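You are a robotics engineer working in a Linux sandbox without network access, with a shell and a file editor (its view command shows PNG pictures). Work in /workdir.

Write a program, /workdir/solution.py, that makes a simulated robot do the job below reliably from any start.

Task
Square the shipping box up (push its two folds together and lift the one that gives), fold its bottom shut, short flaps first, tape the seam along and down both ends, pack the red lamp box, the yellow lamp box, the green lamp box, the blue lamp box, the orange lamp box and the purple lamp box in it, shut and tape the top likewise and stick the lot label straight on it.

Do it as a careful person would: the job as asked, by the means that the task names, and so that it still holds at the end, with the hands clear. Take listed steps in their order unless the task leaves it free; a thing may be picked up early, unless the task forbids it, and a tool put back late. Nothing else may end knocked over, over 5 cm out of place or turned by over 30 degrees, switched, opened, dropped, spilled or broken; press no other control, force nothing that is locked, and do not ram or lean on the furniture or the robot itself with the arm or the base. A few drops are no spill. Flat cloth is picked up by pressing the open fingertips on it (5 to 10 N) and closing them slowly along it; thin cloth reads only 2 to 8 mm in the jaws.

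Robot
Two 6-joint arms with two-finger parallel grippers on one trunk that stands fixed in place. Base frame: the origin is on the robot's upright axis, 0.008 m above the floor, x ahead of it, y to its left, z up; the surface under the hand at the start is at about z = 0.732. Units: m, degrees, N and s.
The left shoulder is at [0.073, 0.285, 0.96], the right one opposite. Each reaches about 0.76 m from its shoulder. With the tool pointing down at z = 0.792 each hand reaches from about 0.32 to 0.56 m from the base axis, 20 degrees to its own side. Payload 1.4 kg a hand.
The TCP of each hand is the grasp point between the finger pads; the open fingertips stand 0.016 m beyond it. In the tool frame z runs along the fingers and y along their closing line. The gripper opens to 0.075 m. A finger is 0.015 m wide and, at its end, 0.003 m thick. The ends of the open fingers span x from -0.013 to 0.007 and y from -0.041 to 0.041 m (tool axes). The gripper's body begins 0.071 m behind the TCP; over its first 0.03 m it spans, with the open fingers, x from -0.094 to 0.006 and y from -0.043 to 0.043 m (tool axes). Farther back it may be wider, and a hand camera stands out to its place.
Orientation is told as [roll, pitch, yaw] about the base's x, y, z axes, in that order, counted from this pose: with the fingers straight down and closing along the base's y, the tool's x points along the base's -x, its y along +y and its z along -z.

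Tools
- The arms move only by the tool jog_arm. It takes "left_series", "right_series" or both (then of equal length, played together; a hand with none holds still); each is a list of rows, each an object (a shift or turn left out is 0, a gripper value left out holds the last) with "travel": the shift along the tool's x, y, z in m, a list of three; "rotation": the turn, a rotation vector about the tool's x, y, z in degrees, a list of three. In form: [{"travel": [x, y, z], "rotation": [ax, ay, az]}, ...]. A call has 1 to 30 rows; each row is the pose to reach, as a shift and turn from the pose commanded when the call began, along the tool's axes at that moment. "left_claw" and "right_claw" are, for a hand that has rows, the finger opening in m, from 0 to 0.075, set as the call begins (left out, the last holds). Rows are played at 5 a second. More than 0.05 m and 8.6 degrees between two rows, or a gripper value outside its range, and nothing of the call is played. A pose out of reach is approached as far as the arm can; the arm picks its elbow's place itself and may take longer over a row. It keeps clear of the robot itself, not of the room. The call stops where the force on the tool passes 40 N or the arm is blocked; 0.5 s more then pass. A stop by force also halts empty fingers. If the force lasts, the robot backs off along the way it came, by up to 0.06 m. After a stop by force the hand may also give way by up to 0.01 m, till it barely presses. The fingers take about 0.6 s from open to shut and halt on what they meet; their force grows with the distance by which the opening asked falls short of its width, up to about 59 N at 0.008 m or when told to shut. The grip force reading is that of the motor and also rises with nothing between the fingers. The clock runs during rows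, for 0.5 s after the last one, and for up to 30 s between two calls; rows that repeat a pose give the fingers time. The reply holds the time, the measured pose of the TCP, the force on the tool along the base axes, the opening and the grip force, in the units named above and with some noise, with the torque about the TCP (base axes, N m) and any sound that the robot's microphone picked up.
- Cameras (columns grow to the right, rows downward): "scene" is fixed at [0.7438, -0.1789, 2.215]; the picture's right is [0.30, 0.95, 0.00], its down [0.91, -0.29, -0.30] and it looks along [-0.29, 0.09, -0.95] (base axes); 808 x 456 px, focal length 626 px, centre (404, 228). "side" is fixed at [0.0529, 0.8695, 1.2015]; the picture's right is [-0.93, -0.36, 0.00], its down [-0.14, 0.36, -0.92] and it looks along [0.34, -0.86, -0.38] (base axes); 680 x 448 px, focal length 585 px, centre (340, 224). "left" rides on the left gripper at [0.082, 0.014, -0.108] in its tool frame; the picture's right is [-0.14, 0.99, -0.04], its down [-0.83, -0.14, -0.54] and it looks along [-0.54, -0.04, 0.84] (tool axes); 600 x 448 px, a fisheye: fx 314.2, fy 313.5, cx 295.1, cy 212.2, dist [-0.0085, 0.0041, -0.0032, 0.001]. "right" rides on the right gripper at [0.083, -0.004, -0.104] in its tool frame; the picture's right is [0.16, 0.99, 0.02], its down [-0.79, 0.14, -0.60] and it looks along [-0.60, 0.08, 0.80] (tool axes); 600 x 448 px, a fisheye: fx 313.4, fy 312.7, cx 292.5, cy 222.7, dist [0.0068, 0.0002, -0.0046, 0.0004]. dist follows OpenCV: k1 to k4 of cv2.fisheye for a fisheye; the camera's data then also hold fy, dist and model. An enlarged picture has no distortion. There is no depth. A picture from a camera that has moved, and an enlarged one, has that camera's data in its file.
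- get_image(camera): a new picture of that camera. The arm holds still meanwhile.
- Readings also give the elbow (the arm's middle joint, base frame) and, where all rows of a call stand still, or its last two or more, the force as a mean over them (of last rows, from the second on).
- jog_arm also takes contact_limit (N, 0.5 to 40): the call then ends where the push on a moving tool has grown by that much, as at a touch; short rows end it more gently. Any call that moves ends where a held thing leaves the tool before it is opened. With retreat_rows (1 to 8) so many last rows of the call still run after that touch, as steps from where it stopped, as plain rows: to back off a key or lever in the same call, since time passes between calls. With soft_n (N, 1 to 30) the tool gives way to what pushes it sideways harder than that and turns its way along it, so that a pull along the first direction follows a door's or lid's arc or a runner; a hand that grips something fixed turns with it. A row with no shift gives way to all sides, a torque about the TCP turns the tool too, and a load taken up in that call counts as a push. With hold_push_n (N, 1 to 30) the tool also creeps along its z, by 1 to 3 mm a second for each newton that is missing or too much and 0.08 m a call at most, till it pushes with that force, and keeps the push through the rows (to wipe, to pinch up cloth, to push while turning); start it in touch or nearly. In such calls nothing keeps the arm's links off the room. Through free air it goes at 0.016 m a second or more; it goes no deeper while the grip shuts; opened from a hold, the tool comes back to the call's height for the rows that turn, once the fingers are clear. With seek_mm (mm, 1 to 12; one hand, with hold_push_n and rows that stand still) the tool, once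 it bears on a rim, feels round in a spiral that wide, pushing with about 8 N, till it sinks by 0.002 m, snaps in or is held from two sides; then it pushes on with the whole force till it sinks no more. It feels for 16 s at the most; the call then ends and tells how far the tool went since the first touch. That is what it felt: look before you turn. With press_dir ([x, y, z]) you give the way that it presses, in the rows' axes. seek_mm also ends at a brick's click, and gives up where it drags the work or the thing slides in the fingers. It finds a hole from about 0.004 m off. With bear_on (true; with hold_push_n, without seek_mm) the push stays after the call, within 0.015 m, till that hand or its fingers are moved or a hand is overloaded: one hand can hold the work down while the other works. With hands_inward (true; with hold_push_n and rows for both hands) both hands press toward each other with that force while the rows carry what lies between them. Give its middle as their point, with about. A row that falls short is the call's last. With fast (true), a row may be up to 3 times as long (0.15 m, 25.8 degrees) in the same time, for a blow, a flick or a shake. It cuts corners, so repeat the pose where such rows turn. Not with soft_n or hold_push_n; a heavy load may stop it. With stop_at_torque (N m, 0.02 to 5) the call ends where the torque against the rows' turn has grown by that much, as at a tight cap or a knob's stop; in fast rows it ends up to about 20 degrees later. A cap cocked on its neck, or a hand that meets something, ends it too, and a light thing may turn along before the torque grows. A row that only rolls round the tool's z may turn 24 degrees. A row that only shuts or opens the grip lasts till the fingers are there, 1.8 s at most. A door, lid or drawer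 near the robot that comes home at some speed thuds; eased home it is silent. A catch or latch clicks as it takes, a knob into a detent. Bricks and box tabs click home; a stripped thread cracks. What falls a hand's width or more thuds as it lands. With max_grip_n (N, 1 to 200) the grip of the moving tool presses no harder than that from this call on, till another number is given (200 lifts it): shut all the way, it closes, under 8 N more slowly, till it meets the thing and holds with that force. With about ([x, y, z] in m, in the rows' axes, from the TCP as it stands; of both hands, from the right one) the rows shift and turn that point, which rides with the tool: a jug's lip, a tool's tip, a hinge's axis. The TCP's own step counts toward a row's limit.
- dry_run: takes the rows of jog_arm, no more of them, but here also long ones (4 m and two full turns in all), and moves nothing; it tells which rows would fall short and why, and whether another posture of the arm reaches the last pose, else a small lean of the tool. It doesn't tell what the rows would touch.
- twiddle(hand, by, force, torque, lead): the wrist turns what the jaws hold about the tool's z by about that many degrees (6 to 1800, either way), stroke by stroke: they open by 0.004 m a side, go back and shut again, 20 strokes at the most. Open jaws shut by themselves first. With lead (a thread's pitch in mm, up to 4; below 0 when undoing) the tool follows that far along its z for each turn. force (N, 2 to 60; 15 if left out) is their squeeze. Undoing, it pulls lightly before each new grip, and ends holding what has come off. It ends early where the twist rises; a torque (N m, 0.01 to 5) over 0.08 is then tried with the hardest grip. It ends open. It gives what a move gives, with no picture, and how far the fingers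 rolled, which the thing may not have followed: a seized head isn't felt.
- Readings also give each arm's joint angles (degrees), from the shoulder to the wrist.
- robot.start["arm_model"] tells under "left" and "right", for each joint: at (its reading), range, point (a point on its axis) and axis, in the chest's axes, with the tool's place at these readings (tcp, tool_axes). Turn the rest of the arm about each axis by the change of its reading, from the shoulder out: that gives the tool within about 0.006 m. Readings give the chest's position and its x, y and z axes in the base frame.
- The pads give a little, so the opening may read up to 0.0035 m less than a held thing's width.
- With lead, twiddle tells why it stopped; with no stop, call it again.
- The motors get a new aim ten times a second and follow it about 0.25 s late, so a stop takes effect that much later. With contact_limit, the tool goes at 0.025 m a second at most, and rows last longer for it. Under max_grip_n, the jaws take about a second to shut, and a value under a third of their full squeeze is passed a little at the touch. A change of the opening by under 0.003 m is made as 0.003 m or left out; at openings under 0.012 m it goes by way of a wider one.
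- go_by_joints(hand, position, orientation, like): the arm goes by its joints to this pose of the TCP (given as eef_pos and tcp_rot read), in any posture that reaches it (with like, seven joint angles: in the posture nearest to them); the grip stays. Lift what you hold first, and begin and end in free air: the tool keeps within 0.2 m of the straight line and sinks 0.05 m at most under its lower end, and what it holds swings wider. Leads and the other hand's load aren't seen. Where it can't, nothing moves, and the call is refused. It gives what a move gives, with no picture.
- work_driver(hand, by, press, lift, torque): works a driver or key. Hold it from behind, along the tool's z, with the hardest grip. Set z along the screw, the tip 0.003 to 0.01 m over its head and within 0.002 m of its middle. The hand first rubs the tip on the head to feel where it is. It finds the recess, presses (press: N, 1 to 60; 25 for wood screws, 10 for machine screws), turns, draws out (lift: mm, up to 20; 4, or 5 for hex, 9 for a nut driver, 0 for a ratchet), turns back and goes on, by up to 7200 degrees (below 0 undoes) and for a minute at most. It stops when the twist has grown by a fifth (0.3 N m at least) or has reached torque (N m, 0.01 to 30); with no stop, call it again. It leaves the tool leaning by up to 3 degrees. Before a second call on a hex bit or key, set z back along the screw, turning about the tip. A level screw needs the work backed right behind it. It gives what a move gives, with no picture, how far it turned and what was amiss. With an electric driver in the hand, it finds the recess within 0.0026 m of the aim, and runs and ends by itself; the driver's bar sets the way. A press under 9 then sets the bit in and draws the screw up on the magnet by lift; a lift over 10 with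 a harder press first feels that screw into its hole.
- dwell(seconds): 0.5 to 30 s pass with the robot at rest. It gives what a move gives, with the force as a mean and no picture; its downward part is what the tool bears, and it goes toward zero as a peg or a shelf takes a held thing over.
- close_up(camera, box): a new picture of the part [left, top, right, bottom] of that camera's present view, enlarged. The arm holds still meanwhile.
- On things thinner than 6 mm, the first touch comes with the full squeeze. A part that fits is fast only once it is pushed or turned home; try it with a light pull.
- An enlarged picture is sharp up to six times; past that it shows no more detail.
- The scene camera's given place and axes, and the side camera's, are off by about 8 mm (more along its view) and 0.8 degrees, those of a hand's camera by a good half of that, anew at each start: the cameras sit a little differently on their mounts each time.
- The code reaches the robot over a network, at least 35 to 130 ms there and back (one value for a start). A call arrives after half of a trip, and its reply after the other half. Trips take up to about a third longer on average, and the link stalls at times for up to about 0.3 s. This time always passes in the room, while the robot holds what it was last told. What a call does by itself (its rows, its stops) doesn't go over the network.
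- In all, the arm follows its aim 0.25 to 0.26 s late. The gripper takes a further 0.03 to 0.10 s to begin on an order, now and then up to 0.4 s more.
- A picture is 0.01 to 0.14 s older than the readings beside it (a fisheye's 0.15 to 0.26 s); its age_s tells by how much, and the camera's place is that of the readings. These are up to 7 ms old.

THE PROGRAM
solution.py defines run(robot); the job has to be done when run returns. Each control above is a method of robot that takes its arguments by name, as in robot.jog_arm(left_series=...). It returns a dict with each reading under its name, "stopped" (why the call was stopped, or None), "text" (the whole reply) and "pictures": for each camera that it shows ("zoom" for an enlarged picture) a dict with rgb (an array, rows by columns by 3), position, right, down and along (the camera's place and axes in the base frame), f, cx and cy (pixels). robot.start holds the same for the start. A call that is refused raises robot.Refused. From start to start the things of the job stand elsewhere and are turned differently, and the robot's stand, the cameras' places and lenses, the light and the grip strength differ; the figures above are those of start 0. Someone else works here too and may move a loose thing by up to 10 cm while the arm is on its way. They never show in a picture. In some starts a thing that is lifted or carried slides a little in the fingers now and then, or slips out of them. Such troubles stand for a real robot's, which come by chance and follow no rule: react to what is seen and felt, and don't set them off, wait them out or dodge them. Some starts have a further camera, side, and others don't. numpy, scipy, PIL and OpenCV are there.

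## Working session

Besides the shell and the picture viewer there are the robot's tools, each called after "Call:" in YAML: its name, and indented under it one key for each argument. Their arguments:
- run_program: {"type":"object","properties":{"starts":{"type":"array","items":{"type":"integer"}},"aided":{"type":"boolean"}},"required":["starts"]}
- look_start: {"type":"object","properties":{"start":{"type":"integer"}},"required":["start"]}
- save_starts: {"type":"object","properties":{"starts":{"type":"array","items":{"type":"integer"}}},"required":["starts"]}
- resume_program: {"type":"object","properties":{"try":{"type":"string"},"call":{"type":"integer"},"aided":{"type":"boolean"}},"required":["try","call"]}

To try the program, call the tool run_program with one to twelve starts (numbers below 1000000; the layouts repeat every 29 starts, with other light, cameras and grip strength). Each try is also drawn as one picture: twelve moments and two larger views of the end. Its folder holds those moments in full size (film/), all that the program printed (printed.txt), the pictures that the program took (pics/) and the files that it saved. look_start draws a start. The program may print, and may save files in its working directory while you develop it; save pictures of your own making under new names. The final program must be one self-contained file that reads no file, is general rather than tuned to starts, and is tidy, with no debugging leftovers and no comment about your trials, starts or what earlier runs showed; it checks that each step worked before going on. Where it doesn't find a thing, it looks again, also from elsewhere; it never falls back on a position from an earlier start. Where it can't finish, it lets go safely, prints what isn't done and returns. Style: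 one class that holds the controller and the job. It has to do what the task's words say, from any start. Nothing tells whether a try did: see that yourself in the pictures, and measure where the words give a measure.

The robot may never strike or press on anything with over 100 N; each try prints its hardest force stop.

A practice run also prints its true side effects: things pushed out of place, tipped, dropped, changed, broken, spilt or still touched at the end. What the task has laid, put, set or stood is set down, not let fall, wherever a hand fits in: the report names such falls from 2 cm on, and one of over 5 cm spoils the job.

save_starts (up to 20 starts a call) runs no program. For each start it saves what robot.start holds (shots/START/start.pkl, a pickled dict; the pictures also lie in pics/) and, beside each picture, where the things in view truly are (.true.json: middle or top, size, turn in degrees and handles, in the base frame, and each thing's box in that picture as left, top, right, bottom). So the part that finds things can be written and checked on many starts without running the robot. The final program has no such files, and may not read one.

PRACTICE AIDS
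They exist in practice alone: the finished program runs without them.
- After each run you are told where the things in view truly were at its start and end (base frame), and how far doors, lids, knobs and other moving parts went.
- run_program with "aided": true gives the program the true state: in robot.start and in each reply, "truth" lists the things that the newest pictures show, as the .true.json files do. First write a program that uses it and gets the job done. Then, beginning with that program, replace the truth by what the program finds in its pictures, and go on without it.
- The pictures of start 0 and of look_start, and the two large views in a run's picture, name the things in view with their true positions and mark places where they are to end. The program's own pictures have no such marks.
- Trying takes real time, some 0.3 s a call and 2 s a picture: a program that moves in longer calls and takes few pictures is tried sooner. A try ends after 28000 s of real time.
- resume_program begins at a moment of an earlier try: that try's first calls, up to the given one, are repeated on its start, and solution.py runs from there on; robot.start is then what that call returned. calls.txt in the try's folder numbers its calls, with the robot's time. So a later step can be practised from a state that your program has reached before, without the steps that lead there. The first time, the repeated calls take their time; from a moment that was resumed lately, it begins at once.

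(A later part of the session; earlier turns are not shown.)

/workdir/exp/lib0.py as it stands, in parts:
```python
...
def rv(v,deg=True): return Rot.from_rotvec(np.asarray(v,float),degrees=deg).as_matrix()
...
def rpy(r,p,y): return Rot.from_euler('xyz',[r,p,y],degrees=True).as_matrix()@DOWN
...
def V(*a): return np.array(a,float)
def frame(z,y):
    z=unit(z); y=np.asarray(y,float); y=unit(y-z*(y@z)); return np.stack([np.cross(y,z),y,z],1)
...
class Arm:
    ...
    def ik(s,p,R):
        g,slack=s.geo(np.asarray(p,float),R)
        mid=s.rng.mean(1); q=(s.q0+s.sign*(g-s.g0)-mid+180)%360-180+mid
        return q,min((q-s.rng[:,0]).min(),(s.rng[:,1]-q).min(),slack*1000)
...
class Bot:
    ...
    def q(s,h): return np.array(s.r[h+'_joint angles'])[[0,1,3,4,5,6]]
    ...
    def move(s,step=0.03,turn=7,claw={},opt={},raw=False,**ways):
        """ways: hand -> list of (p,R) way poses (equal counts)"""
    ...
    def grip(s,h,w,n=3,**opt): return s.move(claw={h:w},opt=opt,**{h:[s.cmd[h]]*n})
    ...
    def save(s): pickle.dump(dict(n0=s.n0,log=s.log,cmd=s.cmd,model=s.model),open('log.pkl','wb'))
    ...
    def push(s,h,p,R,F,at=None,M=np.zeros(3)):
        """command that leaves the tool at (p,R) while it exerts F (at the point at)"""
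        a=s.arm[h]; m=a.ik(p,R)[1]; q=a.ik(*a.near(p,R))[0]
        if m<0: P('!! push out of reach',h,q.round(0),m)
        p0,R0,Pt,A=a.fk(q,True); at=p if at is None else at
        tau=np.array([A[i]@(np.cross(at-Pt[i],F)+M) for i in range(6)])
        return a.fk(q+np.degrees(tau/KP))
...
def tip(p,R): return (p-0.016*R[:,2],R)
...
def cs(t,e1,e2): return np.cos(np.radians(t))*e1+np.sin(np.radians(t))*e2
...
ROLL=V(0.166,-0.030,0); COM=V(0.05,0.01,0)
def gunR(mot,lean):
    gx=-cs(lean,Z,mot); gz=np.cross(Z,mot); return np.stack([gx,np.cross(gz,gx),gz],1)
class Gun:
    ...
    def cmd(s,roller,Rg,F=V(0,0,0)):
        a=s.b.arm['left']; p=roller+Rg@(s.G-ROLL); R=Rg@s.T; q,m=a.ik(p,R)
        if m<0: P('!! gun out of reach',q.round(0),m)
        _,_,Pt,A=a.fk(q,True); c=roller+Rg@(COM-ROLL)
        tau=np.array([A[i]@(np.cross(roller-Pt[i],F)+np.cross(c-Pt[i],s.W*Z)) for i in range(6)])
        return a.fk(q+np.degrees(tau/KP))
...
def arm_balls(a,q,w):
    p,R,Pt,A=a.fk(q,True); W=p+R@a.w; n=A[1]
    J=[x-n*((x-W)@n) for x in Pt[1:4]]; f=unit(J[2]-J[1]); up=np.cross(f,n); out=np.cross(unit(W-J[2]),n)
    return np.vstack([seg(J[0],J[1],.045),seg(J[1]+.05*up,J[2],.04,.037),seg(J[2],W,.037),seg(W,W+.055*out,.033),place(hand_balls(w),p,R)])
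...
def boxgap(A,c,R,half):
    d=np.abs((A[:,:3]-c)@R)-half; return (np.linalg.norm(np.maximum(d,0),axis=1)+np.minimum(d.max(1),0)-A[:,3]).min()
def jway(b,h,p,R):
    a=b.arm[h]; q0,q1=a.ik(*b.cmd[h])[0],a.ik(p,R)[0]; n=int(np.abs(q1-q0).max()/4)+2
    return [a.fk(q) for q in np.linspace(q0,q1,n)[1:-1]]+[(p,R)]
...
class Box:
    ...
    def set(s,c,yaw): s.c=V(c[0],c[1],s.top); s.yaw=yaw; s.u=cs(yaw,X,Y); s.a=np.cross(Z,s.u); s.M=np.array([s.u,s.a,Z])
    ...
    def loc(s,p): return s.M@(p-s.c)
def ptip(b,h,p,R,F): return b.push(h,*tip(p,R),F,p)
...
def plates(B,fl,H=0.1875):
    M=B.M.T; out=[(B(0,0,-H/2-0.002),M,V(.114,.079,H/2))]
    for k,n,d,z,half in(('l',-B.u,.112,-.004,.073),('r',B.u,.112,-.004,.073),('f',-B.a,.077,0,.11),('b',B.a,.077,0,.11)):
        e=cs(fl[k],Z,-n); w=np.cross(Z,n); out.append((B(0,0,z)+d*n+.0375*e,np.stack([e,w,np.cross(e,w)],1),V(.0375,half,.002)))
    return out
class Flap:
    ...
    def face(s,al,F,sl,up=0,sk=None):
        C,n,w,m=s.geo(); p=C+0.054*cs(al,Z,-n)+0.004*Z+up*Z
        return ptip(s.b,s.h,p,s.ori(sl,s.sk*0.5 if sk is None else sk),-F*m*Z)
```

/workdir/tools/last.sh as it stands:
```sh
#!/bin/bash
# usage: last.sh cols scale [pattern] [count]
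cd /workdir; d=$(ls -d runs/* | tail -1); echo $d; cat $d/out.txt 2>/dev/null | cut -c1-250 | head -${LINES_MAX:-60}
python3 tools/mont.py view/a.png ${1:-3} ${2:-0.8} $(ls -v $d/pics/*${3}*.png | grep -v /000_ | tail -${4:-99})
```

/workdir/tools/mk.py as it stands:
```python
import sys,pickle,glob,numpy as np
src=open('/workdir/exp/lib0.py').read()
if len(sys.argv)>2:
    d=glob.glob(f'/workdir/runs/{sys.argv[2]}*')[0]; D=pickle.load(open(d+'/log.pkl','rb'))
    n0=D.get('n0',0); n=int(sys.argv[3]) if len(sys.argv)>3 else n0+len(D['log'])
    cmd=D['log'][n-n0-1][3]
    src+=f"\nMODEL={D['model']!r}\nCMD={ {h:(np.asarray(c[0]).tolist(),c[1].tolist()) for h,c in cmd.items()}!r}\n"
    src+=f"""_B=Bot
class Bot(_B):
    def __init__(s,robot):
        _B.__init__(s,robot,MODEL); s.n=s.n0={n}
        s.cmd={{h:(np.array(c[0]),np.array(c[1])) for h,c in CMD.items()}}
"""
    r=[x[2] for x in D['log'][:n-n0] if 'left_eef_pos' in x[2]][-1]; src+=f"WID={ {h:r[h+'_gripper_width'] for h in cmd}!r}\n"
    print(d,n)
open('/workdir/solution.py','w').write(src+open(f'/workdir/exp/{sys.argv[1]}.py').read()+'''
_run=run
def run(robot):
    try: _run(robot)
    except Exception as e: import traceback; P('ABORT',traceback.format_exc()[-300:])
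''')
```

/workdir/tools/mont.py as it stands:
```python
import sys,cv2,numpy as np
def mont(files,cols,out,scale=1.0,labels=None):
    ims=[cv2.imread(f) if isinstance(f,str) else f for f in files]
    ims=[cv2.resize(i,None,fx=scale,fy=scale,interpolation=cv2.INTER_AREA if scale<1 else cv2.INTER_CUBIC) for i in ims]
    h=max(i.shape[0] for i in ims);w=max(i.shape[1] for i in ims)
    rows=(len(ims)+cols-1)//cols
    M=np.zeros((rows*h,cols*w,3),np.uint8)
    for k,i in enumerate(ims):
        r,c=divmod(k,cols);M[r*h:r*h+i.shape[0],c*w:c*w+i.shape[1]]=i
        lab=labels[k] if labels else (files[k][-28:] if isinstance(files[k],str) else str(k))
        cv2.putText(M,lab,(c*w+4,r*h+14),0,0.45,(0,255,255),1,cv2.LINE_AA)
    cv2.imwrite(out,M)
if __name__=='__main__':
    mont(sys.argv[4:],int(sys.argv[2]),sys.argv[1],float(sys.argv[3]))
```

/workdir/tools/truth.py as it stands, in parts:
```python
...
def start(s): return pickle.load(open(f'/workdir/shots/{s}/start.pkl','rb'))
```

View /workdir/view/a.png

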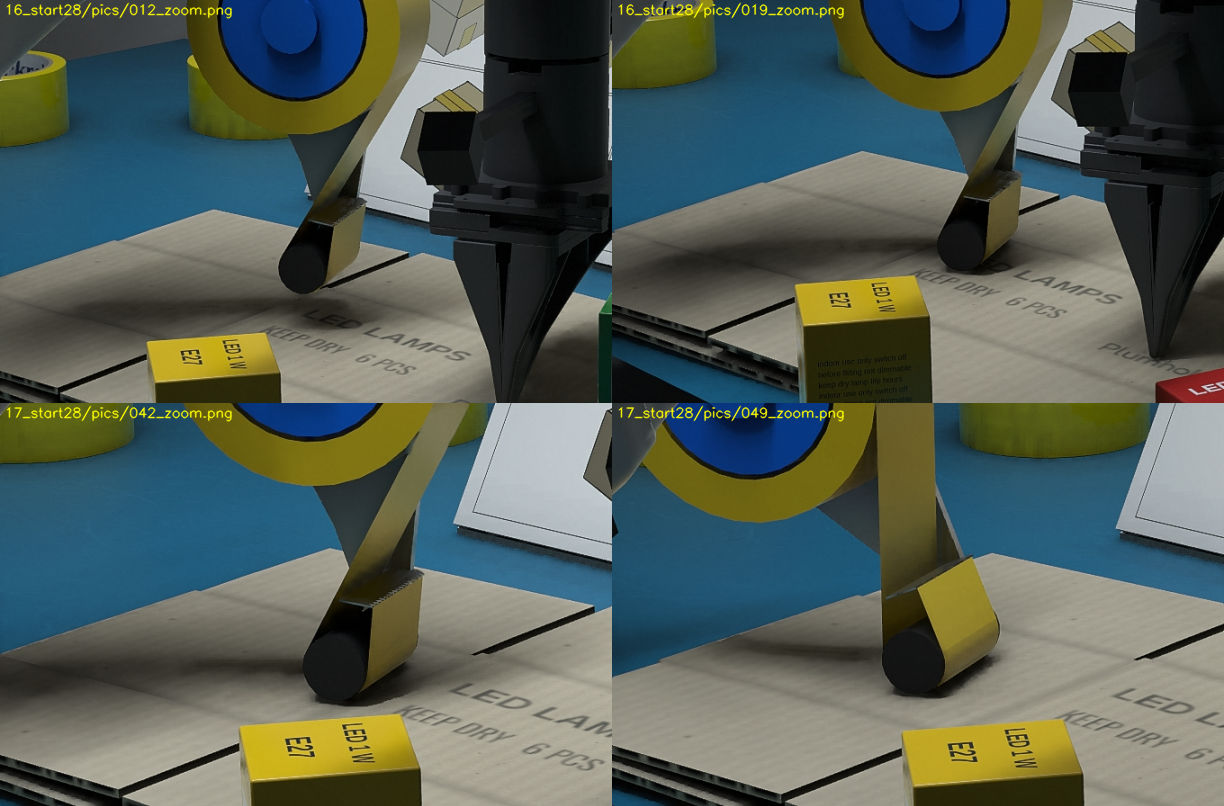

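```bash
cd /workdir; cat > /tmp/scan.py <<'E'
import sys; sys.path[:0]=['tools','exp']
from lib0 import *; import truth as T
S=T.start(3); a=Arm(S['arm_model']['left'])
class b: pass
path=[(0.135,-0.05,18),(0.128,0.005,25),(0.1,0.0145,30),(0,0.0145,35),(-0.11,0.0145,45),(-0.127,-0.05,50),(-0.127,-0.06,25)]
for top in(0.9205,0.85):
 B=Box(b,top)
 for c,yaw in(((0.454,0.01),-48),((0.43,0.04),-60),((0.40,0.06),-50),((0.42,0.1),-45),((0.42,0.1),-30),((0.42,0.14),-30),((0.42,0.14),-50)):
  B.set(c,yaw); o=[]
  for beta in(0,15,30,45):
    g=Gun(b,beta,V(-0.03,0,-0.004)); m=[]
    for x,z,l in path:
        Rg=gunR(-B.u,l); m.append(a.ik(B(x,0,z)+Rg@(g.G-ROLL),Rg@g.T)[1])
    o.append(f'b{beta}:{min(m):4.0f}@{np.argmin(m)}')
  print(top,c,yaw,*o)
B=Box(b,0.9205);B.set((0.454,0.01),-48)
for beta in(0,15):
  g=Gun(b,beta,V(-0.03,0,-0.004))
  for x,z,l in path:
    Rg=gunR(-B.u,l); q,m=a.ik(B(x,0,z)+Rg@(g.G-ROLL),Rg@g.T); print(beta,q.round(),round(m))
E
python3 /tmp/scan.py
```

```text
0.9205 (0.454, 0.01) -48 b0:-140@0 b15: -88@0 b30: -70@0 b45: -65@0
0.9205 (0.43, 0.04) -60 b0: -44@0 b15:   7@5 b30:  10@5 b45:   7@0
0.9205 (0.4, 0.06) -50 b0: -92@2 b15: -19@1 b30:  -7@0 b45:   1@0
0.9205 (0.42, 0.1) -45 b0: -92@2 b15: -14@0 b30:   4@0 b45:   6@0
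0.9205 (0.42, 0.1) -30 b0: -92@0 b15: -74@0 b30: -49@0 b45: -35@0
0.9205 (0.42, 0.14) -30 b0: -92@2 b15: -44@1 b30: -22@1 b45: -13@0
0.9205 (0.42, 0.14) -50 b0: -44@0 b15:   4@5 b30:   8@5 b45:   2@5
0.85 (0.454, 0.01) -48 b0:-137@0 b15: -70@0 b30: -47@0 b45: -37@0
0.85 (0.43, 0.04) -60 b0: -44@0 b15:  -3@5 b30:  -4@5 b45:  -1@5
0.85 (0.4, 0.06) -50 b0: -83@1 b15:  -2@0 b30:  14@5 b45:   8@5
0.85 (0.42, 0.1) -45 b0: -83@1 b15:   7@0 b30:  12@5 b45:   7@5
0.85 (0.42, 0.1) -30 b0: -88@0 b15: -59@0 b30: -26@0 b45:  -8@0
0.85 (0.42, 0.14) -30 b0: -83@1 b15: -37@1 b30:  -4@4 b45:   6@4
0.85 (0.42, 0.14) -50 b0: -70@5 b15: -12@5 b30:  -6@5 b45: -14@5
0 [ 54.  84.  14. 172. 174.  18.] -140
0 [ 54.  79.  14. 177. 174.  25.] -122
0 [ 55.  78.  14. 178. 173.  30.] -90
0 [ 57.  58.  51. 161. 171.  35.] -73
0 [ 61.  29. 106. 136. 167.  45.] -48
0 [ 62.  34. 118. 118. 166.  50.] -30
0 [ 59.  41.  99. 130. 169.  25.] -42
15 [ 55.  73.  14. 102. 166. -63.] -88
15 [ 55.  67.  14. 102. 166. -61.] -70
15 [ 56.  64.  14. 102. 167. -58.] -29
15 [ 58.  30.  74.  82. 168. -48.] 6
15 [ 63.   6. 112.  86. 168. -20.] 2
15 [ 65.   8. 129.  74. 169.  -8.] 9
15 [ 61.  18. 107.  80. 165. -38.] 8
```

```bash
cd /workdir; cat > exp/e29.py <<'E'
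def run(robot):
    b=Bot(robot); T=0.733
    B=Box(b,T+0.1875); B.set((0.454,0.010),-48); fl=dict(l=90,r=90,f=90,b=90)
    global EXTRA; EXTRA=lambda pose:([],plates(B,fl))
    def look(cam='side'): B.look(cam); b.save()
    def bar(x,F=17,H=0):
        p=B(x,0.022,0.002); R=frame(cs(80,-Z,B.a),-B.u)
        return b.push('right',p-R@V(0.005,0,0.016),R,-F*Z-H*B.u,p)
    RL=lambda: frame(cs(60,-Z,B.u),B.a)
    b.move(left=jway(b,'left',*tip(B(-0.2,0,0.05),RL())),claw={'left':0.07})
    b.move(right=[bar(0.025)]*3,claw={'right':0.05})
    c0,y0=B.c,B.yaw; W=[]
    for t in np.linspace(0,1,6): B.set(c0+(V(0.415,0.06,0)-c0)*t,y0+(-58-y0)*t); W.append(bar(0.025,H=5))
    b.move(right=W+[bar(0.025)],step=0.01,turn=4); look()
E
python3 tools/mk.py e29 047 115; KP=1e6 python3 tools/dry.py 3 2>&1| head -20|cut -c1-120;head -5 /tmp/dry/out.txt | cut -c1-100
```

```text
/workdir/runs/047_start3 115
1 arms 124 lamps 32 margin 28 40 box 88 -13 [ 13. -36. 147.  14.  61. -19.] [ 33.  27. 135. -25.  81.  -2.]
2 arms 173 lamps 31 margin 28 36 box 100 -37 [ 13. -36. 147.  14.  61. -19.] [ 33.  22. 131. -52.  81.  -2.]
3 arms 103 lamps 108 margin 28 35 box 49 5 [ 13. -36. 147.  14.  61. -19.] [ 47.  21. 131. -52. 105.   3.]
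```

Call:
resume_program:
  try: "047_start3"
  call: 115
  aided: true

```text
start 3: the program ran to its end; ended at 174 s after 5 calls; force stops 0; side effects: small carton back bottom is still touched; small carton front bottom is still touched; picture: runs/048_start3/film.png
truly, at the start (base frame, m): shipping box middle [0.472, 0.069, 0.735], turned -88.0 degrees; red lamp box middle [0.316, -0.224, 0.777], turned 42.0 degrees; shipping box inside top [0.423, 0.068, 0.811], turned -88.0 degrees; yellow lamp box middle [0.383, -0.257, 0.777], turned -160.0 degrees; green lamp box middle [0.384, -0.418, 0.777], turned -133.0 degrees; blue lamp box middle [0.371, -0.509, 0.777], turned 38.0 degrees; orange lamp box middle [0.493, -0.281, 0.777], turned 177.0 degrees; purple lamp box middle [0.378, -0.332, 0.777], turned -2.0 degrees; lot label middle [0.499, 0.501, 0.808], turned -67.0 degrees; shipping box front bottom flap middle [0.379, 0.066, 0.735], turned to 0.0 degrees (shut 90.0, open 0.0); shipping box back bottom flap middle [0.383, -0.083, 0.744], turned to 0.0 degrees (shut 90.0, open 0.0); shipping box left bottom flap middle [0.382, 0.102, 0.741], turned to 0.0 degrees (shut 90.0, open 0.0); shipping box back wall middle [0.477, -0.081, 0.744], turned to 178.0 degrees (shut 90.0, open 0.0); shipping box left wall middle [0.471, 0.104, 0.741], turned to 2.0 degrees (shut 90.0, open 0.0); shipping box back top flap middle [0.57, -0.078, 0.744], turned to 0.0 degrees (shut 90.0, open 0.0); shipping box left top flap middle [0.561, 0.107, 0.741], turned to 0.0 degrees (shut 90.0, open 0.0)
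truly, at the end (base frame, m): shipping box middle [0.397, -0.042, 0.864], turned -48.0 degrees; red lamp box middle [0.316, -0.224, 0.777], turned 42.0 degrees; shipping box inside top [0.454, 0.01, 0.914], turned -48.0 degrees; yellow lamp box middle [0.383, -0.257, 0.777], turned -160.0 degrees; green lamp box middle [0.384, -0.418, 0.777], turned -133.0 degrees; blue lamp box middle [0.371, -0.509, 0.777], turned 38.0 degrees; orange lamp box middle [0.493, -0.281, 0.777], turned 177.0 degrees; purple lamp box middle [0.378, -0.332, 0.777], turned -2.0 degrees; lot label middle [0.499, 0.501, 0.808], turned -67.0 degrees; shipping box left bottom flap middle [0.404, 0.067, 0.916], turned to 90.0 degrees (shut 90.0, open 0.0); shipping box back bottom flap middle [0.479, 0.039, 0.92], turned to 90.3 degrees (shut 90.0, open 0.0); shipping box front bottom flap middle [0.425, -0.016, 0.923], turned to 85.8 degrees (shut 90.0, open 0.0); shipping box left wall middle [0.377, 0.094, 0.864], turned to 91.9 degrees (shut 90.0, open 0.0); shipping box back wall middle [0.507, 0.065, 0.864], turned to 88.1 degrees (shut 90.0, open 0.0); shipping box right bottom flap middle [0.501, -0.044, 0.916], turned to 90.0 degrees (shut 90.0, open 0.0); shipping box right wall middle [0.528, -0.071, 0.864], turned to 91.9 degrees (shut 90.0, open 0.0)
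truly, parts that move: shipping box front bottom flap turns from 90 (shut) to 0 (open) degrees: 0 at the start, 0 to 90.3 on the way, 85.8 at the end; shipping box back bottom flap turns from 90 (shut) to 0 (open) degrees: 0 at the start, 0 to 90.3 on the way, 90.3 at the end; shipping box left bottom flap turns from 90 (shut) to 0 (open) degrees: 0 at the start, 0 to 90 on the way, 90 at the end; shipping box back wall turns from 90 (shut) to 0 (open) degrees: 178 at the start, 88.1 to 178 on the way, 88.1 at the end; shipping box left wall turns from 90 (shut) to 0 (open) degrees: 2 at the start, 2 to 91.9 on the way, 91.9 at the end; shipping box back top flap turns from 90 (shut) to 0 (open) degrees: 0 at the start, 0 to 0 on the way, 0 at the end; shipping box left top flap turns from 90 (shut) to 0 (open) degrees: 0 at the start, 0 to 0.2 on the way, 0.2 at the end; shipping box right bottom flap turns from 90 (shut) to 0 (open) degrees: 90 at the start, 90 to 90 on the way, 90 at the end
```

```bash
cd /workdir; tools/last.sh 1 1 zoom 1
```

```text
runs/048_start3
  [120] [0.397, -0.042, 0.864] -48.0 90 th [91.9, 88.1] bb=90.3 fb=85.8 lb=90.0 rb=90.0
    box [0.454  0.01   0.9205] -48.0  tips [-0.2     0.0021  0.0509] [-0.0497  0.024   0.0075] F [ 0.9 -0.  -0.2] [-0.9  1.2 17.2]
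```

```bash
cd /workdir; cat > exp/e29.py <<'E'
def run(robot):
    b=Bot(robot); T=0.733
    B=Box(b,T+0.1875); B.set((0.454,0.010),-48); fl=dict(l=90,r=90,f=90,b=90)
    global EXTRA; EXTRA=lambda pose:([],plates(B,fl))
    def look(cam='side'): B.look(cam); b.save()
    def bar(x,F=15,H=0):
        p=B(x,0.022,0.002); R=frame(cs(80,-Z,B.a),-B.u)
        return b.push('right',p-R@V(0.005,0,0.016),R,-F*Z-H*B.u,p)
    RL=frame(cs(35,-Z,B.u),B.a)@rv(Z*-80)
    b.move(right=[bar(-0.055)]*3,claw={'right':0.02})
    b.move(left=[tip(B(-0.2,0.08,0.16),b.cmd['left'][1]),tip(B(0,0.08,0.16),frame(cs(60,-Z,B.u),B.a)@rv(Z*-80)),tip(B(0.14,0,0.04),frame(cs(50,-Z,B.u),B.a)@rv(Z*-80)),tip(B(0.14,-0.01,-0.03),RL)],claw={'left':0})
    c0,y0=B.c,B.yaw; W=[];L=[]
    for t in np.linspace(0,1,6): B.set(c0-0.08*t*B.u,y0); W.append(bar(-0.055,H=4)); L.append(ptip(b,'left',B(0.135,-0.01,-0.03),RL,-4*B.u-2*Z))
    b.move(right=W+[bar(-0.055)],left=L+[tip(B(0.15,-0.01,-0.03),RL)],step=0.01,turn=4); look()
E
python3 tools/mk.py e29 048 120; KP=1e6 python3 tools/dry.py 3 2>&1| head -20|cut -c1-120;head -5 /tmp/dry/out.txt | cut -c1-100
```

```text
/workdir/runs/048_start3 120
1 arms 103 lamps 90 margin 28 35 box 100 -34 [ 13. -36. 147.  14.  61. -19.] [ 46.  21. 132. -53.  94.   1.]
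2 arms 6 lamps 148 margin 19 35 box 1 8 [34. 58. 45. 43. 82. 68.] [ 46.  21. 132. -53.  94.   1.]
3 arms 48 lamps 148 margin 23 35 box -2 8 [32. 38. 79. 28. 81. 67.] [ 58.  23. 128. -51. 106.   3.]
```

Call:
resume_program:
  try: "048_start3"
  call: 120
  aided: true

```text
start 3: the program ran to its end; ended at 186 s after 5 calls; force stops 0; side effects: small carton back bottom is still touched; small carton front bottom is still touched; picture: runs/049_start3/film.png
truly, at the start (base frame, m): shipping box middle [0.472, 0.069, 0.735], turned -88.0 degrees; red lamp box middle [0.316, -0.224, 0.777], turned 42.0 degrees; shipping box inside top [0.423, 0.068, 0.811], turned -88.0 degrees; yellow lamp box middle [0.383, -0.257, 0.777], turned -160.0 degrees; green lamp box middle [0.384, -0.418, 0.777], turned -133.0 degrees; blue lamp box middle [0.371, -0.509, 0.777], turned 38.0 degrees; orange lamp box middle [0.493, -0.281, 0.777], turned 177.0 degrees; purple lamp box middle [0.378, -0.332, 0.777], turned -2.0 degrees; lot label middle [0.499, 0.501, 0.808], turned -67.0 degrees; shipping box front bottom flap middle [0.379, 0.066, 0.735], turned to 0.0 degrees (shut 90.0, open 0.0); shipping box back bottom flap middle [0.383, -0.083, 0.744], turned to 0.0 degrees (shut 90.0, open 0.0); shipping box left bottom flap middle [0.382, 0.102, 0.741], turned to 0.0 degrees (shut 90.0, open 0.0); shipping box back wall middle [0.477, -0.081, 0.744], turned to 178.0 degrees (shut 90.0, open 0.0); shipping box left wall middle [0.471, 0.104, 0.741], turned to 2.0 degrees (shut 90.0, open 0.0); shipping box back top flap middle [0.57, -0.078, 0.744], turned to 0.0 degrees (shut 90.0, open 0.0); shipping box left top flap middle [0.561, 0.107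, 0.741], turned to 0.0 degrees (shut 90.0, open 0.0)
truly, at the end (base frame, m): shipping box middle [0.367, -0.014, 0.875], turned -52.0 degrees; red lamp box middle [0.316, -0.224, 0.777], turned 42.0 degrees; shipping box inside top [0.424, 0.037, 0.924], turned -52.0 degrees; yellow lamp box middle [0.383, -0.257, 0.777], turned -160.0 degrees; green lamp box middle [0.384, -0.418, 0.777], turned -133.0 degrees; blue lamp box middle [0.371, -0.509, 0.777], turned 38.0 degrees; orange lamp box middle [0.493, -0.281, 0.777], turned 177.0 degrees; purple lamp box middle [0.378, -0.332, 0.777], turned -2.0 degrees; lot label middle [0.499, 0.501, 0.808], turned -67.0 degrees; shipping box left bottom flap middle [0.38, 0.091, 0.919], turned to 90.0 degrees (shut 90.0, open 0.0); shipping box right bottom flap middle [0.473, -0.022, 0.934], turned to 90.0 degrees (shut 90.0, open 0.0); shipping box left wall middle [0.361, 0.118, 0.863], turned to 87.4 degrees (shut 90.0, open 0.0); shipping box back bottom flap middle [0.459, 0.056, 0.93], turned to 90.3 degrees (shut 90.0, open 0.0); shipping box front bottom flap middle [0.394, 0.014, 0.932], turned to 87.3 degrees (shut 90.0, open 0.0); shipping box back wall middle [0.492, 0.075, 0.875], turned to 92.6 degrees (shut 90.0, open 0.0); shipping box left top flap middle [0.367, 0.11, 0.774], turned to 0.2 degrees (shut 90.0, open 0.0)
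truly, parts that move: shipping box front bottom flap turns from 90 (shut) to 0 (open) degrees: 0 at the start, 0 to 87.3 on the way, 87.3 at the end; shipping box back bottom flap turns from 90 (shut) to 0 (open) degrees: 0 at the start, 0 to 90.3 on the way, 90.3 at the end; shipping box left bottom flap turns from 90 (shut) to 0 (open) degrees: 0 at the start, 0 to 90 on the way, 90 at the end; shipping box back wall turns from 90 (shut) to 0 (open) degrees: 178 at the start, 88.1 to 178 on the way, 92.6 at the end; shipping box left wall turns from 90 (shut) to 0 (open) degrees: 2 at the start, 2 to 91.9 on the way, 87.4 at the end; shipping box back top flap turns from 90 (shut) to 0 (open) degrees: 0 at the start, 0 to 0.9 on the way, 0.6 at the end; shipping box left top flap turns from 90 (shut) to 0 (open) degrees: 0 at the start, 0 to 0.2 on the way, 0.2 at the end; shipping box right bottom flap turns from 90 (shut) to 0 (open) degrees: 90 at the start, 90 to 90 on the way, 90 at the end
```

```bash
cd /workdir; tools/last.sh 1 1 zoom 1
```

```text
runs/049_start3
  [125] [0.367, -0.014, 0.875] -52.0 90 th [87.4, 92.6] bb=90.3 fb=87.3 lb=90.0 lt=0.2 rb=90.0
    box [0.424  0.037  0.9205] -52.0  tips [ 0.1299  0.0031 -0.0037] [-0.1061  0.0185  0.008 ] F [-0.  -2.   3.2] [-2.2 -0.2 14.1]
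```

```bash
cd /workdir; python3 - <<'E'
import sys; sys.path[:0]=['tools','exp']
from lib0 import *; import truth as T
S=T.start(3); a=Arm(S['arm_model']['right'])
class b: pass
B=Box(b,0.9205); B.set((0.415,0.06),-60)
for t,lean,y in((51,22,0),(44,22,0),(40,22,0),(36,22,0),(40,22,-0.006),(42,15,-0.01)):
    R=rv(B.u*lean)@frame(cs(t,-Z,-B.u),np.cross(cs(t,-Z,-B.u),cs(t,-B.u,Z)))
    q,m=a.ik(B(-0.056,y,-0.005)-R@V(-0.008,0,0.016),R); Bs=arm_balls(a,q,0); L=np.array([B.loc(x[:3])-x[3]*Z for x in Bs]); L=L[L[:,0]>0.02]
    print(t,lean,q.round(),round(m),L[np.argmin(L[:,2])].round(3),'front',round(1000*boxgap(Bs,*plates(B,dict(l=95,r=95,f=0,b=0))[3])),'back',[round(1000*boxgap(Bs,*plates(B,dict(l=95,r=95,f=0,b=x))[4])) for x in(0,15,30,40,50,60)])
E
cat exp/e21.py | head -12
```

```text
51 22 [33. 40. 86. 28. 40. 95.] 23 [ 0.054 -0.004 -0.03 ] front 6 back [30, 14, 8, 5, -7, -10]
44 22 [35. 38. 87. 29. 48. 96.] 22 [ 0.056 -0.009 -0.017] front 3 back [40, 32, 18, 5, -6, -10]
40 22 [36. 36. 87. 31. 52. 97.] 21 [ 0.056 -0.012 -0.01 ] front 5 back [44, 34, 18, 5, -6, -10]
36 22 [37. 35. 87. 32. 57. 98.] 20 [ 0.132 -0.468 -0.006] front 4 back [47, 35, 18, 5, -6, -9]
40 22 [36. 35. 89. 30. 52. 97.] 21 [ 0.056 -0.018 -0.01 ] front 0 back [50, 40, 24, 11, -1, -11]
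42 15 [35. 39. 82. 40. 50. 97.] 21 [ 0.056 -0.021 -0.012] front 4 back [44, 32, 21, 9, -2, -11]
def run(robot):
    b=Bot(robot); T=0.733
    B=Box(b,T+0.1875); B.set((0.403,0.049),-54.3); u,a=B.u,B.a
    global EXTRA; EXTRA=lambda pose:([],[(B(0,0,-0.09),rv(Z*B.yaw),V(.114,.079,.093))])
    SG={'left':-1,'right':1}
    def st(h,x,r,t,off=0,F=0,m=0,sk=52,side=1,tt=None):
        """tips astride a long flap bent by t, at radius r; off: toward its outer side"""
        s=SG[h]; R=rv(B.u*(t if tt is None else tt)*side)@frame(-cs(sk,Z,s*B.u),-s*B.a); p=B(s*x,side*0.077,0)+r*cs(t,Z,-side*B.a)+off*cs(t-90,Z,-side*B.a)
        return b.push(h,*tip(p,R),-F*Z,p,m*side*B.u)
    RL=frame(-cs(50,Z,-u),a); RR=rv(u*30)@frame(-cs(25,Z,u),-u)
    b.move(left=[tip(B(-0.15,0,0.05),RL),st('left',0.12,0.1,0,sk=35)],right=[tip(B(0.075,0,0.04),RR),tip(B(0.15,-0.1,0.1),RR)],step=0.02,claw={'left':0.04,'right':0.04}); B.look()
    b.move(left=[st('left',0.04,0.1,0,sk=35),st('left',0.04,0.045,0,sk=35)]); b.grip('left',0)
```

```bash
cd /workdir; cat > exp/e30.py <<'E'
def run(robot):
    b=Bot(robot); T=0.733
    B=Box(b,T+0.1875); B.set((0.438,0.03),-59); fl=dict(l=0,r=0,f=0,b=0)
    global EXTRA; EXTRA=lambda pose:([],plates(B,fl))
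    c0=V(0.415,0.065,B.top)
    def look(cam='side'):
        B.look(cam); b.save()
        if np.linalg.norm(B.c-c0)>0.035: raise SystemError('moved')
    def pin(r,sk=40): return tip(B(-0.02,0.077,r),frame(-cs(sk,Z,-B.u),B.a))
    b.move(left=jway(b,'left',*pin(0.1))+[pin(0.05)],claw={'left':0.04}); b.grip('left',0)
    B.set(c0,-62); b.move(left=pin(0.05),step=0.01,turn=3); b.grip('left',0.04); b.move(left=pin(0.11))
    b.move(left=jway(b,'left',V(0.3,0.33,1.1),rpy(0,-25,0))); look()
    F=Flap(b,B,'right','r',32,0,25)
    b.move(right=jway(b,'right',*F.edge(0,0,0.04)),claw={'right':0})
    fl['r']=108; b.move(right=[F.edge(0,0,0.005),F.edge(5,10),F.edge(15,13),F.edge(30,9),F.edge(45,7.5),F.edge(62,7.5),F.face(78,8,45),F.face(92,8,60),F.face(108,8,68)],step=0.01); look()
    fl['r']=55; b.move(right=[F.face(75,3,68),F.face(55,0,65,sk=25),F.face(45,0,60,0.01,sk=30),F.face(45,0,60,0.06,sk=35)],step=0.015)
    def ori(t): return rv(B.u*22)@frame(cs(t,-Z,-B.u),np.cross(cs(t,-Z,-B.u),cs(t,-B.u,Z)))
    def edge(al,F,up=0):
        E=B(-0.112,0,-0.004+up)+0.075*cs(al,Z,B.u); R=ori(25)
        return b.push('right',E-R@V(-0.026,0,-0.006),R,-F*cs(10,Z,-B.u),E)
    def both(z,t,F,x=0,du=0,da=0):
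        p=B(-0.055+du,-0.003+da,z); R=ori(t)
        return b.push('right',p-R@V(-0.008,0,0.016),R,-F*Z,B(x,-0.005,z))
    b.move(right=jway(b,'right',*edge(0,0,0.04)))
    fl.update(l=95,r=95); b.move(right=[edge(0,0,0.005),edge(5,6.5),edge(15,8.4),edge(30,5.8),edge(45,4.8),edge(60,4.8),both(0.008,27,4,-0.055),both(-0.008,32,5.5,-0.04),both(-0.008,41,8,-0.012)],step=0.01,turn=4); look()
    F=Flap(b,B,'left','b',55,-0.068)
    b.move(left=jway(b,'left',*F.edge(0,0,0.04)),claw={'left':0})
    fl['b']=48; b.move(left=[F.edge(0,0,0.005),F.edge(5,10),F.edge(15,15),F.edge(30,13),F.edge(48,11)],step=0.01); look()
    fl['b']=68; b.move(right=[both(0,41,0),both(0.03,41,0,0,0.012,-0.012),both(0.1,41,0,0,0.08,-0.035)],left=[F.edge(50,12),F.edge(55,12),F.edge(62,12)],step=0.015); look()
    fl['b']=90; b.move(left=[F.edge(72,11),F.face(85,9,35,sk=52),F.face(92,9,48,sk=48)],step=0.008); look()
    def bar(lean,z,F,x=0.025):
        p=B(x,0.022,z); R=frame(cs(lean,-Z,B.a),-B.u)
        return b.push('right',p-R@V(0.005,0,0.016),R,-F*Z,p)
    b.move(right=jway(b,'right',*bar(35,0.1,0,0.04)),claw={'right':0.02})
    b.move(right=[bar(26,0.04,0),bar(20,0.004,0),bar(20,0.002,11)],step=0.012)
    b.move(left=[F.face(90,0,48,sk=48),F.face(80,0,45,0.02,sk=50),F.edge(20,0,0.05)],step=0.015); look()
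    F=Flap(b,B,'left','f',55,-0.068,25)
    b.move(left=jway(b,'left',*F.edge(0,0,0.04)))
    fl['f']=90; b.move(left=[F.edge(0,0,0.005),F.edge(5,10),F.edge(15,15),F.edge(30,13),F.edge(45,11),F.edge(65,10),F.face(80,9,42,sk=52),F.face(92,9,55,sk=48)],step=0.01); look()
    b.move(right=[bar(x,0.002,11) for x in(35,50,65,80)],step=0.015,turn=6)
    b.move(left=[F.face(90,0,55,sk=48),F.face(80,0,55,0.02,sk=48),F.face(80,0,55,0.1,sk=48)],right=[bar(80,0.002,17)]*3,step=0.015)
    b.move(left=jway(b,'left',V(0.3,0.33,1.1),rpy(0,-25,0)))
    b.move(right=[bar(80,0.002,17,-0.045),bar(80,0.002,17,-0.03)],step=0.012); look()
E
python3 tools/mk.py e30 043 59; KP=1e6 python3 tools/dry.py 3 2>&1| head -30|cut -c1-50|paste - -;head -5 /tmp/dry/out.txt | cut -c1-100
```

```text
/workdir/runs/043_start3 59
1 arms 316 lamps 116 margin 11 29 box 21 161 [ 20.	2 arms 326 lamps 116 margin 45 29 box 15 161 [ 20.
3 arms 333 lamps 116 margin 44 29 box 15 193 [ 16.	4 arms 344 lamps 116 margin 44 29 box 21 193 [ 16.
5 arms 349 lamps 116 margin 30 29 box 41 193 [ 16.	6 arms 364 lamps 116 margin 8 29 box 71 193 [ -8. 
7 arms 185 lamps 118 margin 8 29 box 188 42 [ -8. 	8 arms 139 lamps 196 margin 8 2 box 188 4 [ -8. -1
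9 arms 207 lamps 198 margin 8 3 box 188 -4 [ -8. -	10 arms 78 lamps 214 margin 8 6 box 188 45 [ -8. -
11 arms 79 lamps 213 margin 8 6 box 195 -13 [ -8. 	12 arms 43 lamps 213 margin 12 18 box 41 -13 [ 16.
13 arms 19 lamps 213 margin 23 18 box -8 -13 [ 26.	14 arms 23 lamps 213 margin 20 18 box -12 -9 [ 28.
15 arms 71 lamps 213 margin 18 31 box -10 33 [ 25.	16 arms 64 lamps 213 margin 35 20 box 4 30 [ 25. -
17 arms 43 lamps 196 margin 35 3 box 4 9 [ 25. -10	18 arms 46 lamps 197 margin 36 3 box 5 9 [ 20. -18
19 arms 42 lamps 197 margin 28 3 box 28 9 [ 14.  -	20 arms 38 lamps 197 margin 25 3 box 26 38 [ 13.  
21 arms 37 lamps 163 margin 46 25 box 26 8 [ 13.  	22 arms 55 lamps 163 margin 33 37 box 27 8 [ 13.  
23 arms 78 lamps 163 margin 8 37 box 144 8 [ -8. -	24 arms 219 lamps 173 margin 8 37 box 232 8 [ -8. 
!! push out of reach right [ 51.  62.  24.  85. 125.  11.] -16.266271892689034
```

```bash
cd /workdir && cat exp/e30.py && wc -l solution.py && cat exp/e28.py
```

```text
def run(robot):
    b=Bot(robot); T=0.733
    B=Box(b,T+0.1875); B.set((0.438,0.03),-59); fl=dict(l=0,r=0,f=0,b=0)
    global EXTRA; EXTRA=lambda pose:([],plates(B,fl))
    c0=V(0.415,0.065,B.top)
    def look(cam='side'):
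        B.look(cam); b.save()
        if np.linalg.norm(B.c-c0)>0.035: raise SystemError('moved')
    def pin(r,sk=40): return tip(B(-0.02,0.077,r),frame(-cs(sk,Z,-B.u),B.a))
    b.move(left=jway(b,'left',*pin(0.1))+[pin(0.05)],claw={'left':0.04}); b.grip('left',0)
    B.set(c0,-62); b.move(left=pin(0.05),step=0.01,turn=3); b.grip('left',0.04); b.move(left=pin(0.11))
    b.move(left=jway(b,'left',V(0.3,0.33,1.1),rpy(0,-25,0))); look()
    F=Flap(b,B,'right','r',32,0,25)
    b.move(right=jway(b,'right',*F.edge(0,0,0.04)),claw={'right':0})
    fl['r']=108; b.move(right=[F.edge(0,0,0.005),F.edge(5,10),F.edge(15,13),F.edge(30,9),F.edge(45,7.5),F.edge(62,7.5),F.face(78,8,45),F.face(92,8,60),F.face(108,8,68)],step=0.01); look()
    fl['r']=55; b.move(right=[F.face(75,3,68),F.face(55,0,65,sk=25),F.face(45,0,60,0.01,sk=30),F.face(45,0,60,0.06,sk=35)],step=0.015)
    def ori(t): return rv(B.u*22)@frame(cs(t,-Z,-B.u),np.cross(cs(t,-Z,-B.u),cs(t,-B.u,Z)))
    def edge(al,F,up=0):
        E=B(-0.112,0,-0.004+up)+0.075*cs(al,Z,B.u); R=ori(25)
        return b.push('right',E-R@V(-0.026,0,-0.006),R,-F*cs(10,Z,-B.u),E)
    def both(z,t,F,x=0,du=0,da=0):
        p=B(-0.055+du,-0.003+da,z); R=ori(t)
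        return b.push('right',p-R@V(-0.008,0,0.016),R,-F*Z,B(x,-0.005,z))
    b.move(right=jway(b,'right',*edge(0,0,0.04)))
    fl.update(l=95,r=95); b.move(right=[edge(0,0,0.005),edge(5,6.5),edge(15,8.4),edge(30,5.8),edge(45,4.8),edge(60,4.8),both(0.008,27,4,-0.055),both(-0.008,32,5.5,-0.04),both(-0.008,41,8,-0.012)],step=0.01,turn=4); look()
    F=Flap(b,B,'left','b',55,-0.068)
    b.move(left=jway(b,'left',*F.edge(0,0,0.04)),claw={'left':0})
    fl['b']=48; b.move(left=[F.edge(0,0,0.005),F.edge(5,10),F.edge(15,15),F.edge(30,13),F.edge(48,11)],step=0.01); look()
    fl['b']=68; b.move(right=[both(0,41,0),both(0.03,41,0,0,0.012,-0.012),both(0.1,41,0,0,0.08,-0.035)],left=[F.edge(50,12),F.edge(55,12),F.edge(62,12)],step=0.015); look()
    fl['b']=90; b.move(left=[F.edge(72,11),F.face(85,9,35,sk=52),F.face(92,9,48,sk=48)],step=0.008); look()
    def bar(lean,z,F,x=0.025):
        p=B(x,0.022,z); R=frame(cs(lean,-Z,B.a),-B.u)
        return b.push('right',p-R@V(0.005,0,0.016),R,-F*Z,p)
    b.move(right=jway(b,'right',*bar(35,0.1,0,0.04)),claw={'right':0.02})
    b.move(right=[bar(26,0.04,0),bar(20,0.004,0),bar(20,0.002,11)],step=0.012)
    b.move(left=[F.face(90,0,48,sk=48),F.face(80,0,45,0.02,sk=50),F.edge(20,0,0.05)],step=0.015); look()
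    F=Flap(b,B,'left','f',55,-0.068,25)
    b.move(left=jway(b,'left',*F.edge(0,0,0.04)))
    fl['f']=90; b.move(left=[F.edge(0,0,0.005),F.edge(5,10),F.edge(15,15),F.edge(30,13),F.edge(45,11),F.edge(65,10),F.face(80,9,42,sk=52),F.face(92,9,55,sk=48)],step=0.01); look()
    b.move(right=[bar(x,0.002,11) for x in(35,50,65,80)],step=0.015,turn=6)
    b.move(left=[F.face(90,0,55,sk=48),F.face(80,0,55,0.02,sk=48),F.face(80,0,55,0.1,sk=48)],right=[bar(80,0.002,17)]*3,step=0.015)
    b.move(left=jway(b,'left',V(0.3,0.33,1.1),rpy(0,-25,0)))
    b.move(right=[bar(80,0.002,17,-0.045),bar(80,0.002,17,-0.03)],step=0.012); look()
306 solution.py
def run(robot):
    b=Bot(robot); g=Gun(b,45,V(-0.03,0,-0.004)); T=0.733
    B=Box(b,T+0.1875); B.set((0.454,0.010),-48); fl=dict(l=90,r=90,f=90,b=90)
    gx=cs(5,X,Y); H=V(0.3548,0.319,0.762)+0.034*gx-0.008*Z; R=rv(Z*3)@g.T
    b.move(left=jway(b,'left',H+0.2*Z,R)+[(H+0.08*Z,R)],claw={'left':0.05}); b.move(left=(H,R),step=0.015); b.grip('left',0); b.show('grip',['left'])
    global EXTRA; EXTRA=lambda pose:([place(GUNB,pose['left'][0]-pose['left'][1]@g.T.T@g.G,pose['left'][1]@g.T.T)],plates(B,fl))
    m=-B.u
    def go(t,p,lean,F=V(0,0,0),step=0.01,cams=('scene',)):
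        b.move(left=g.cmd(p,gunR(m,lean),F),step=step,turn=4); r,Rg=g.now(); tx=b.r['text']
        P(b.n,t,'roller',B.loc(r),np.round(tov(Rg@gunR(m,lean).T),1),'F',(B.M@b.r['left_ft_force']).round(1),b.r['left_gripper_width'],[l for l in tx.split('\n') if 'sound' in l.lower()])
        for c in cams: b.zoom(c,p,0.2)
        if cams: short(b); P('   ',{k:v for k,v in b.truth.get('tape gun',{}).items() if k in('centre','yaw','tilt','handles')},[k for k in b.truth if 'tape' in k])
        b.save()
    b.move(left=(H+0.25*Z,R))
    b.move(left=jway(b,'left',*g.cmd(B(-0.05,0.13,0.08),gunR(m,40))))
    b.move(left=g.cmd(B(0.15,0.11,0.05),gunR(m,35)))
    go('above',B(0.16,0,0.02),25,step=0.02,cams=('scene','side'))
    go('down',B(0.145,0,-0.05),20)
    go('touch',B(0.1265,0,-0.05),20,4*m)
    go('up',B(0.1265,0,-0.02),20,4*m)
    go('up',B(0.1265,0,0.002),22,4*m)
    go('over',B(0.112,0,0.0145),22,-4*Z)
    go('lift',B(0.125,0,0.06),25,cams=('scene','side'))
```

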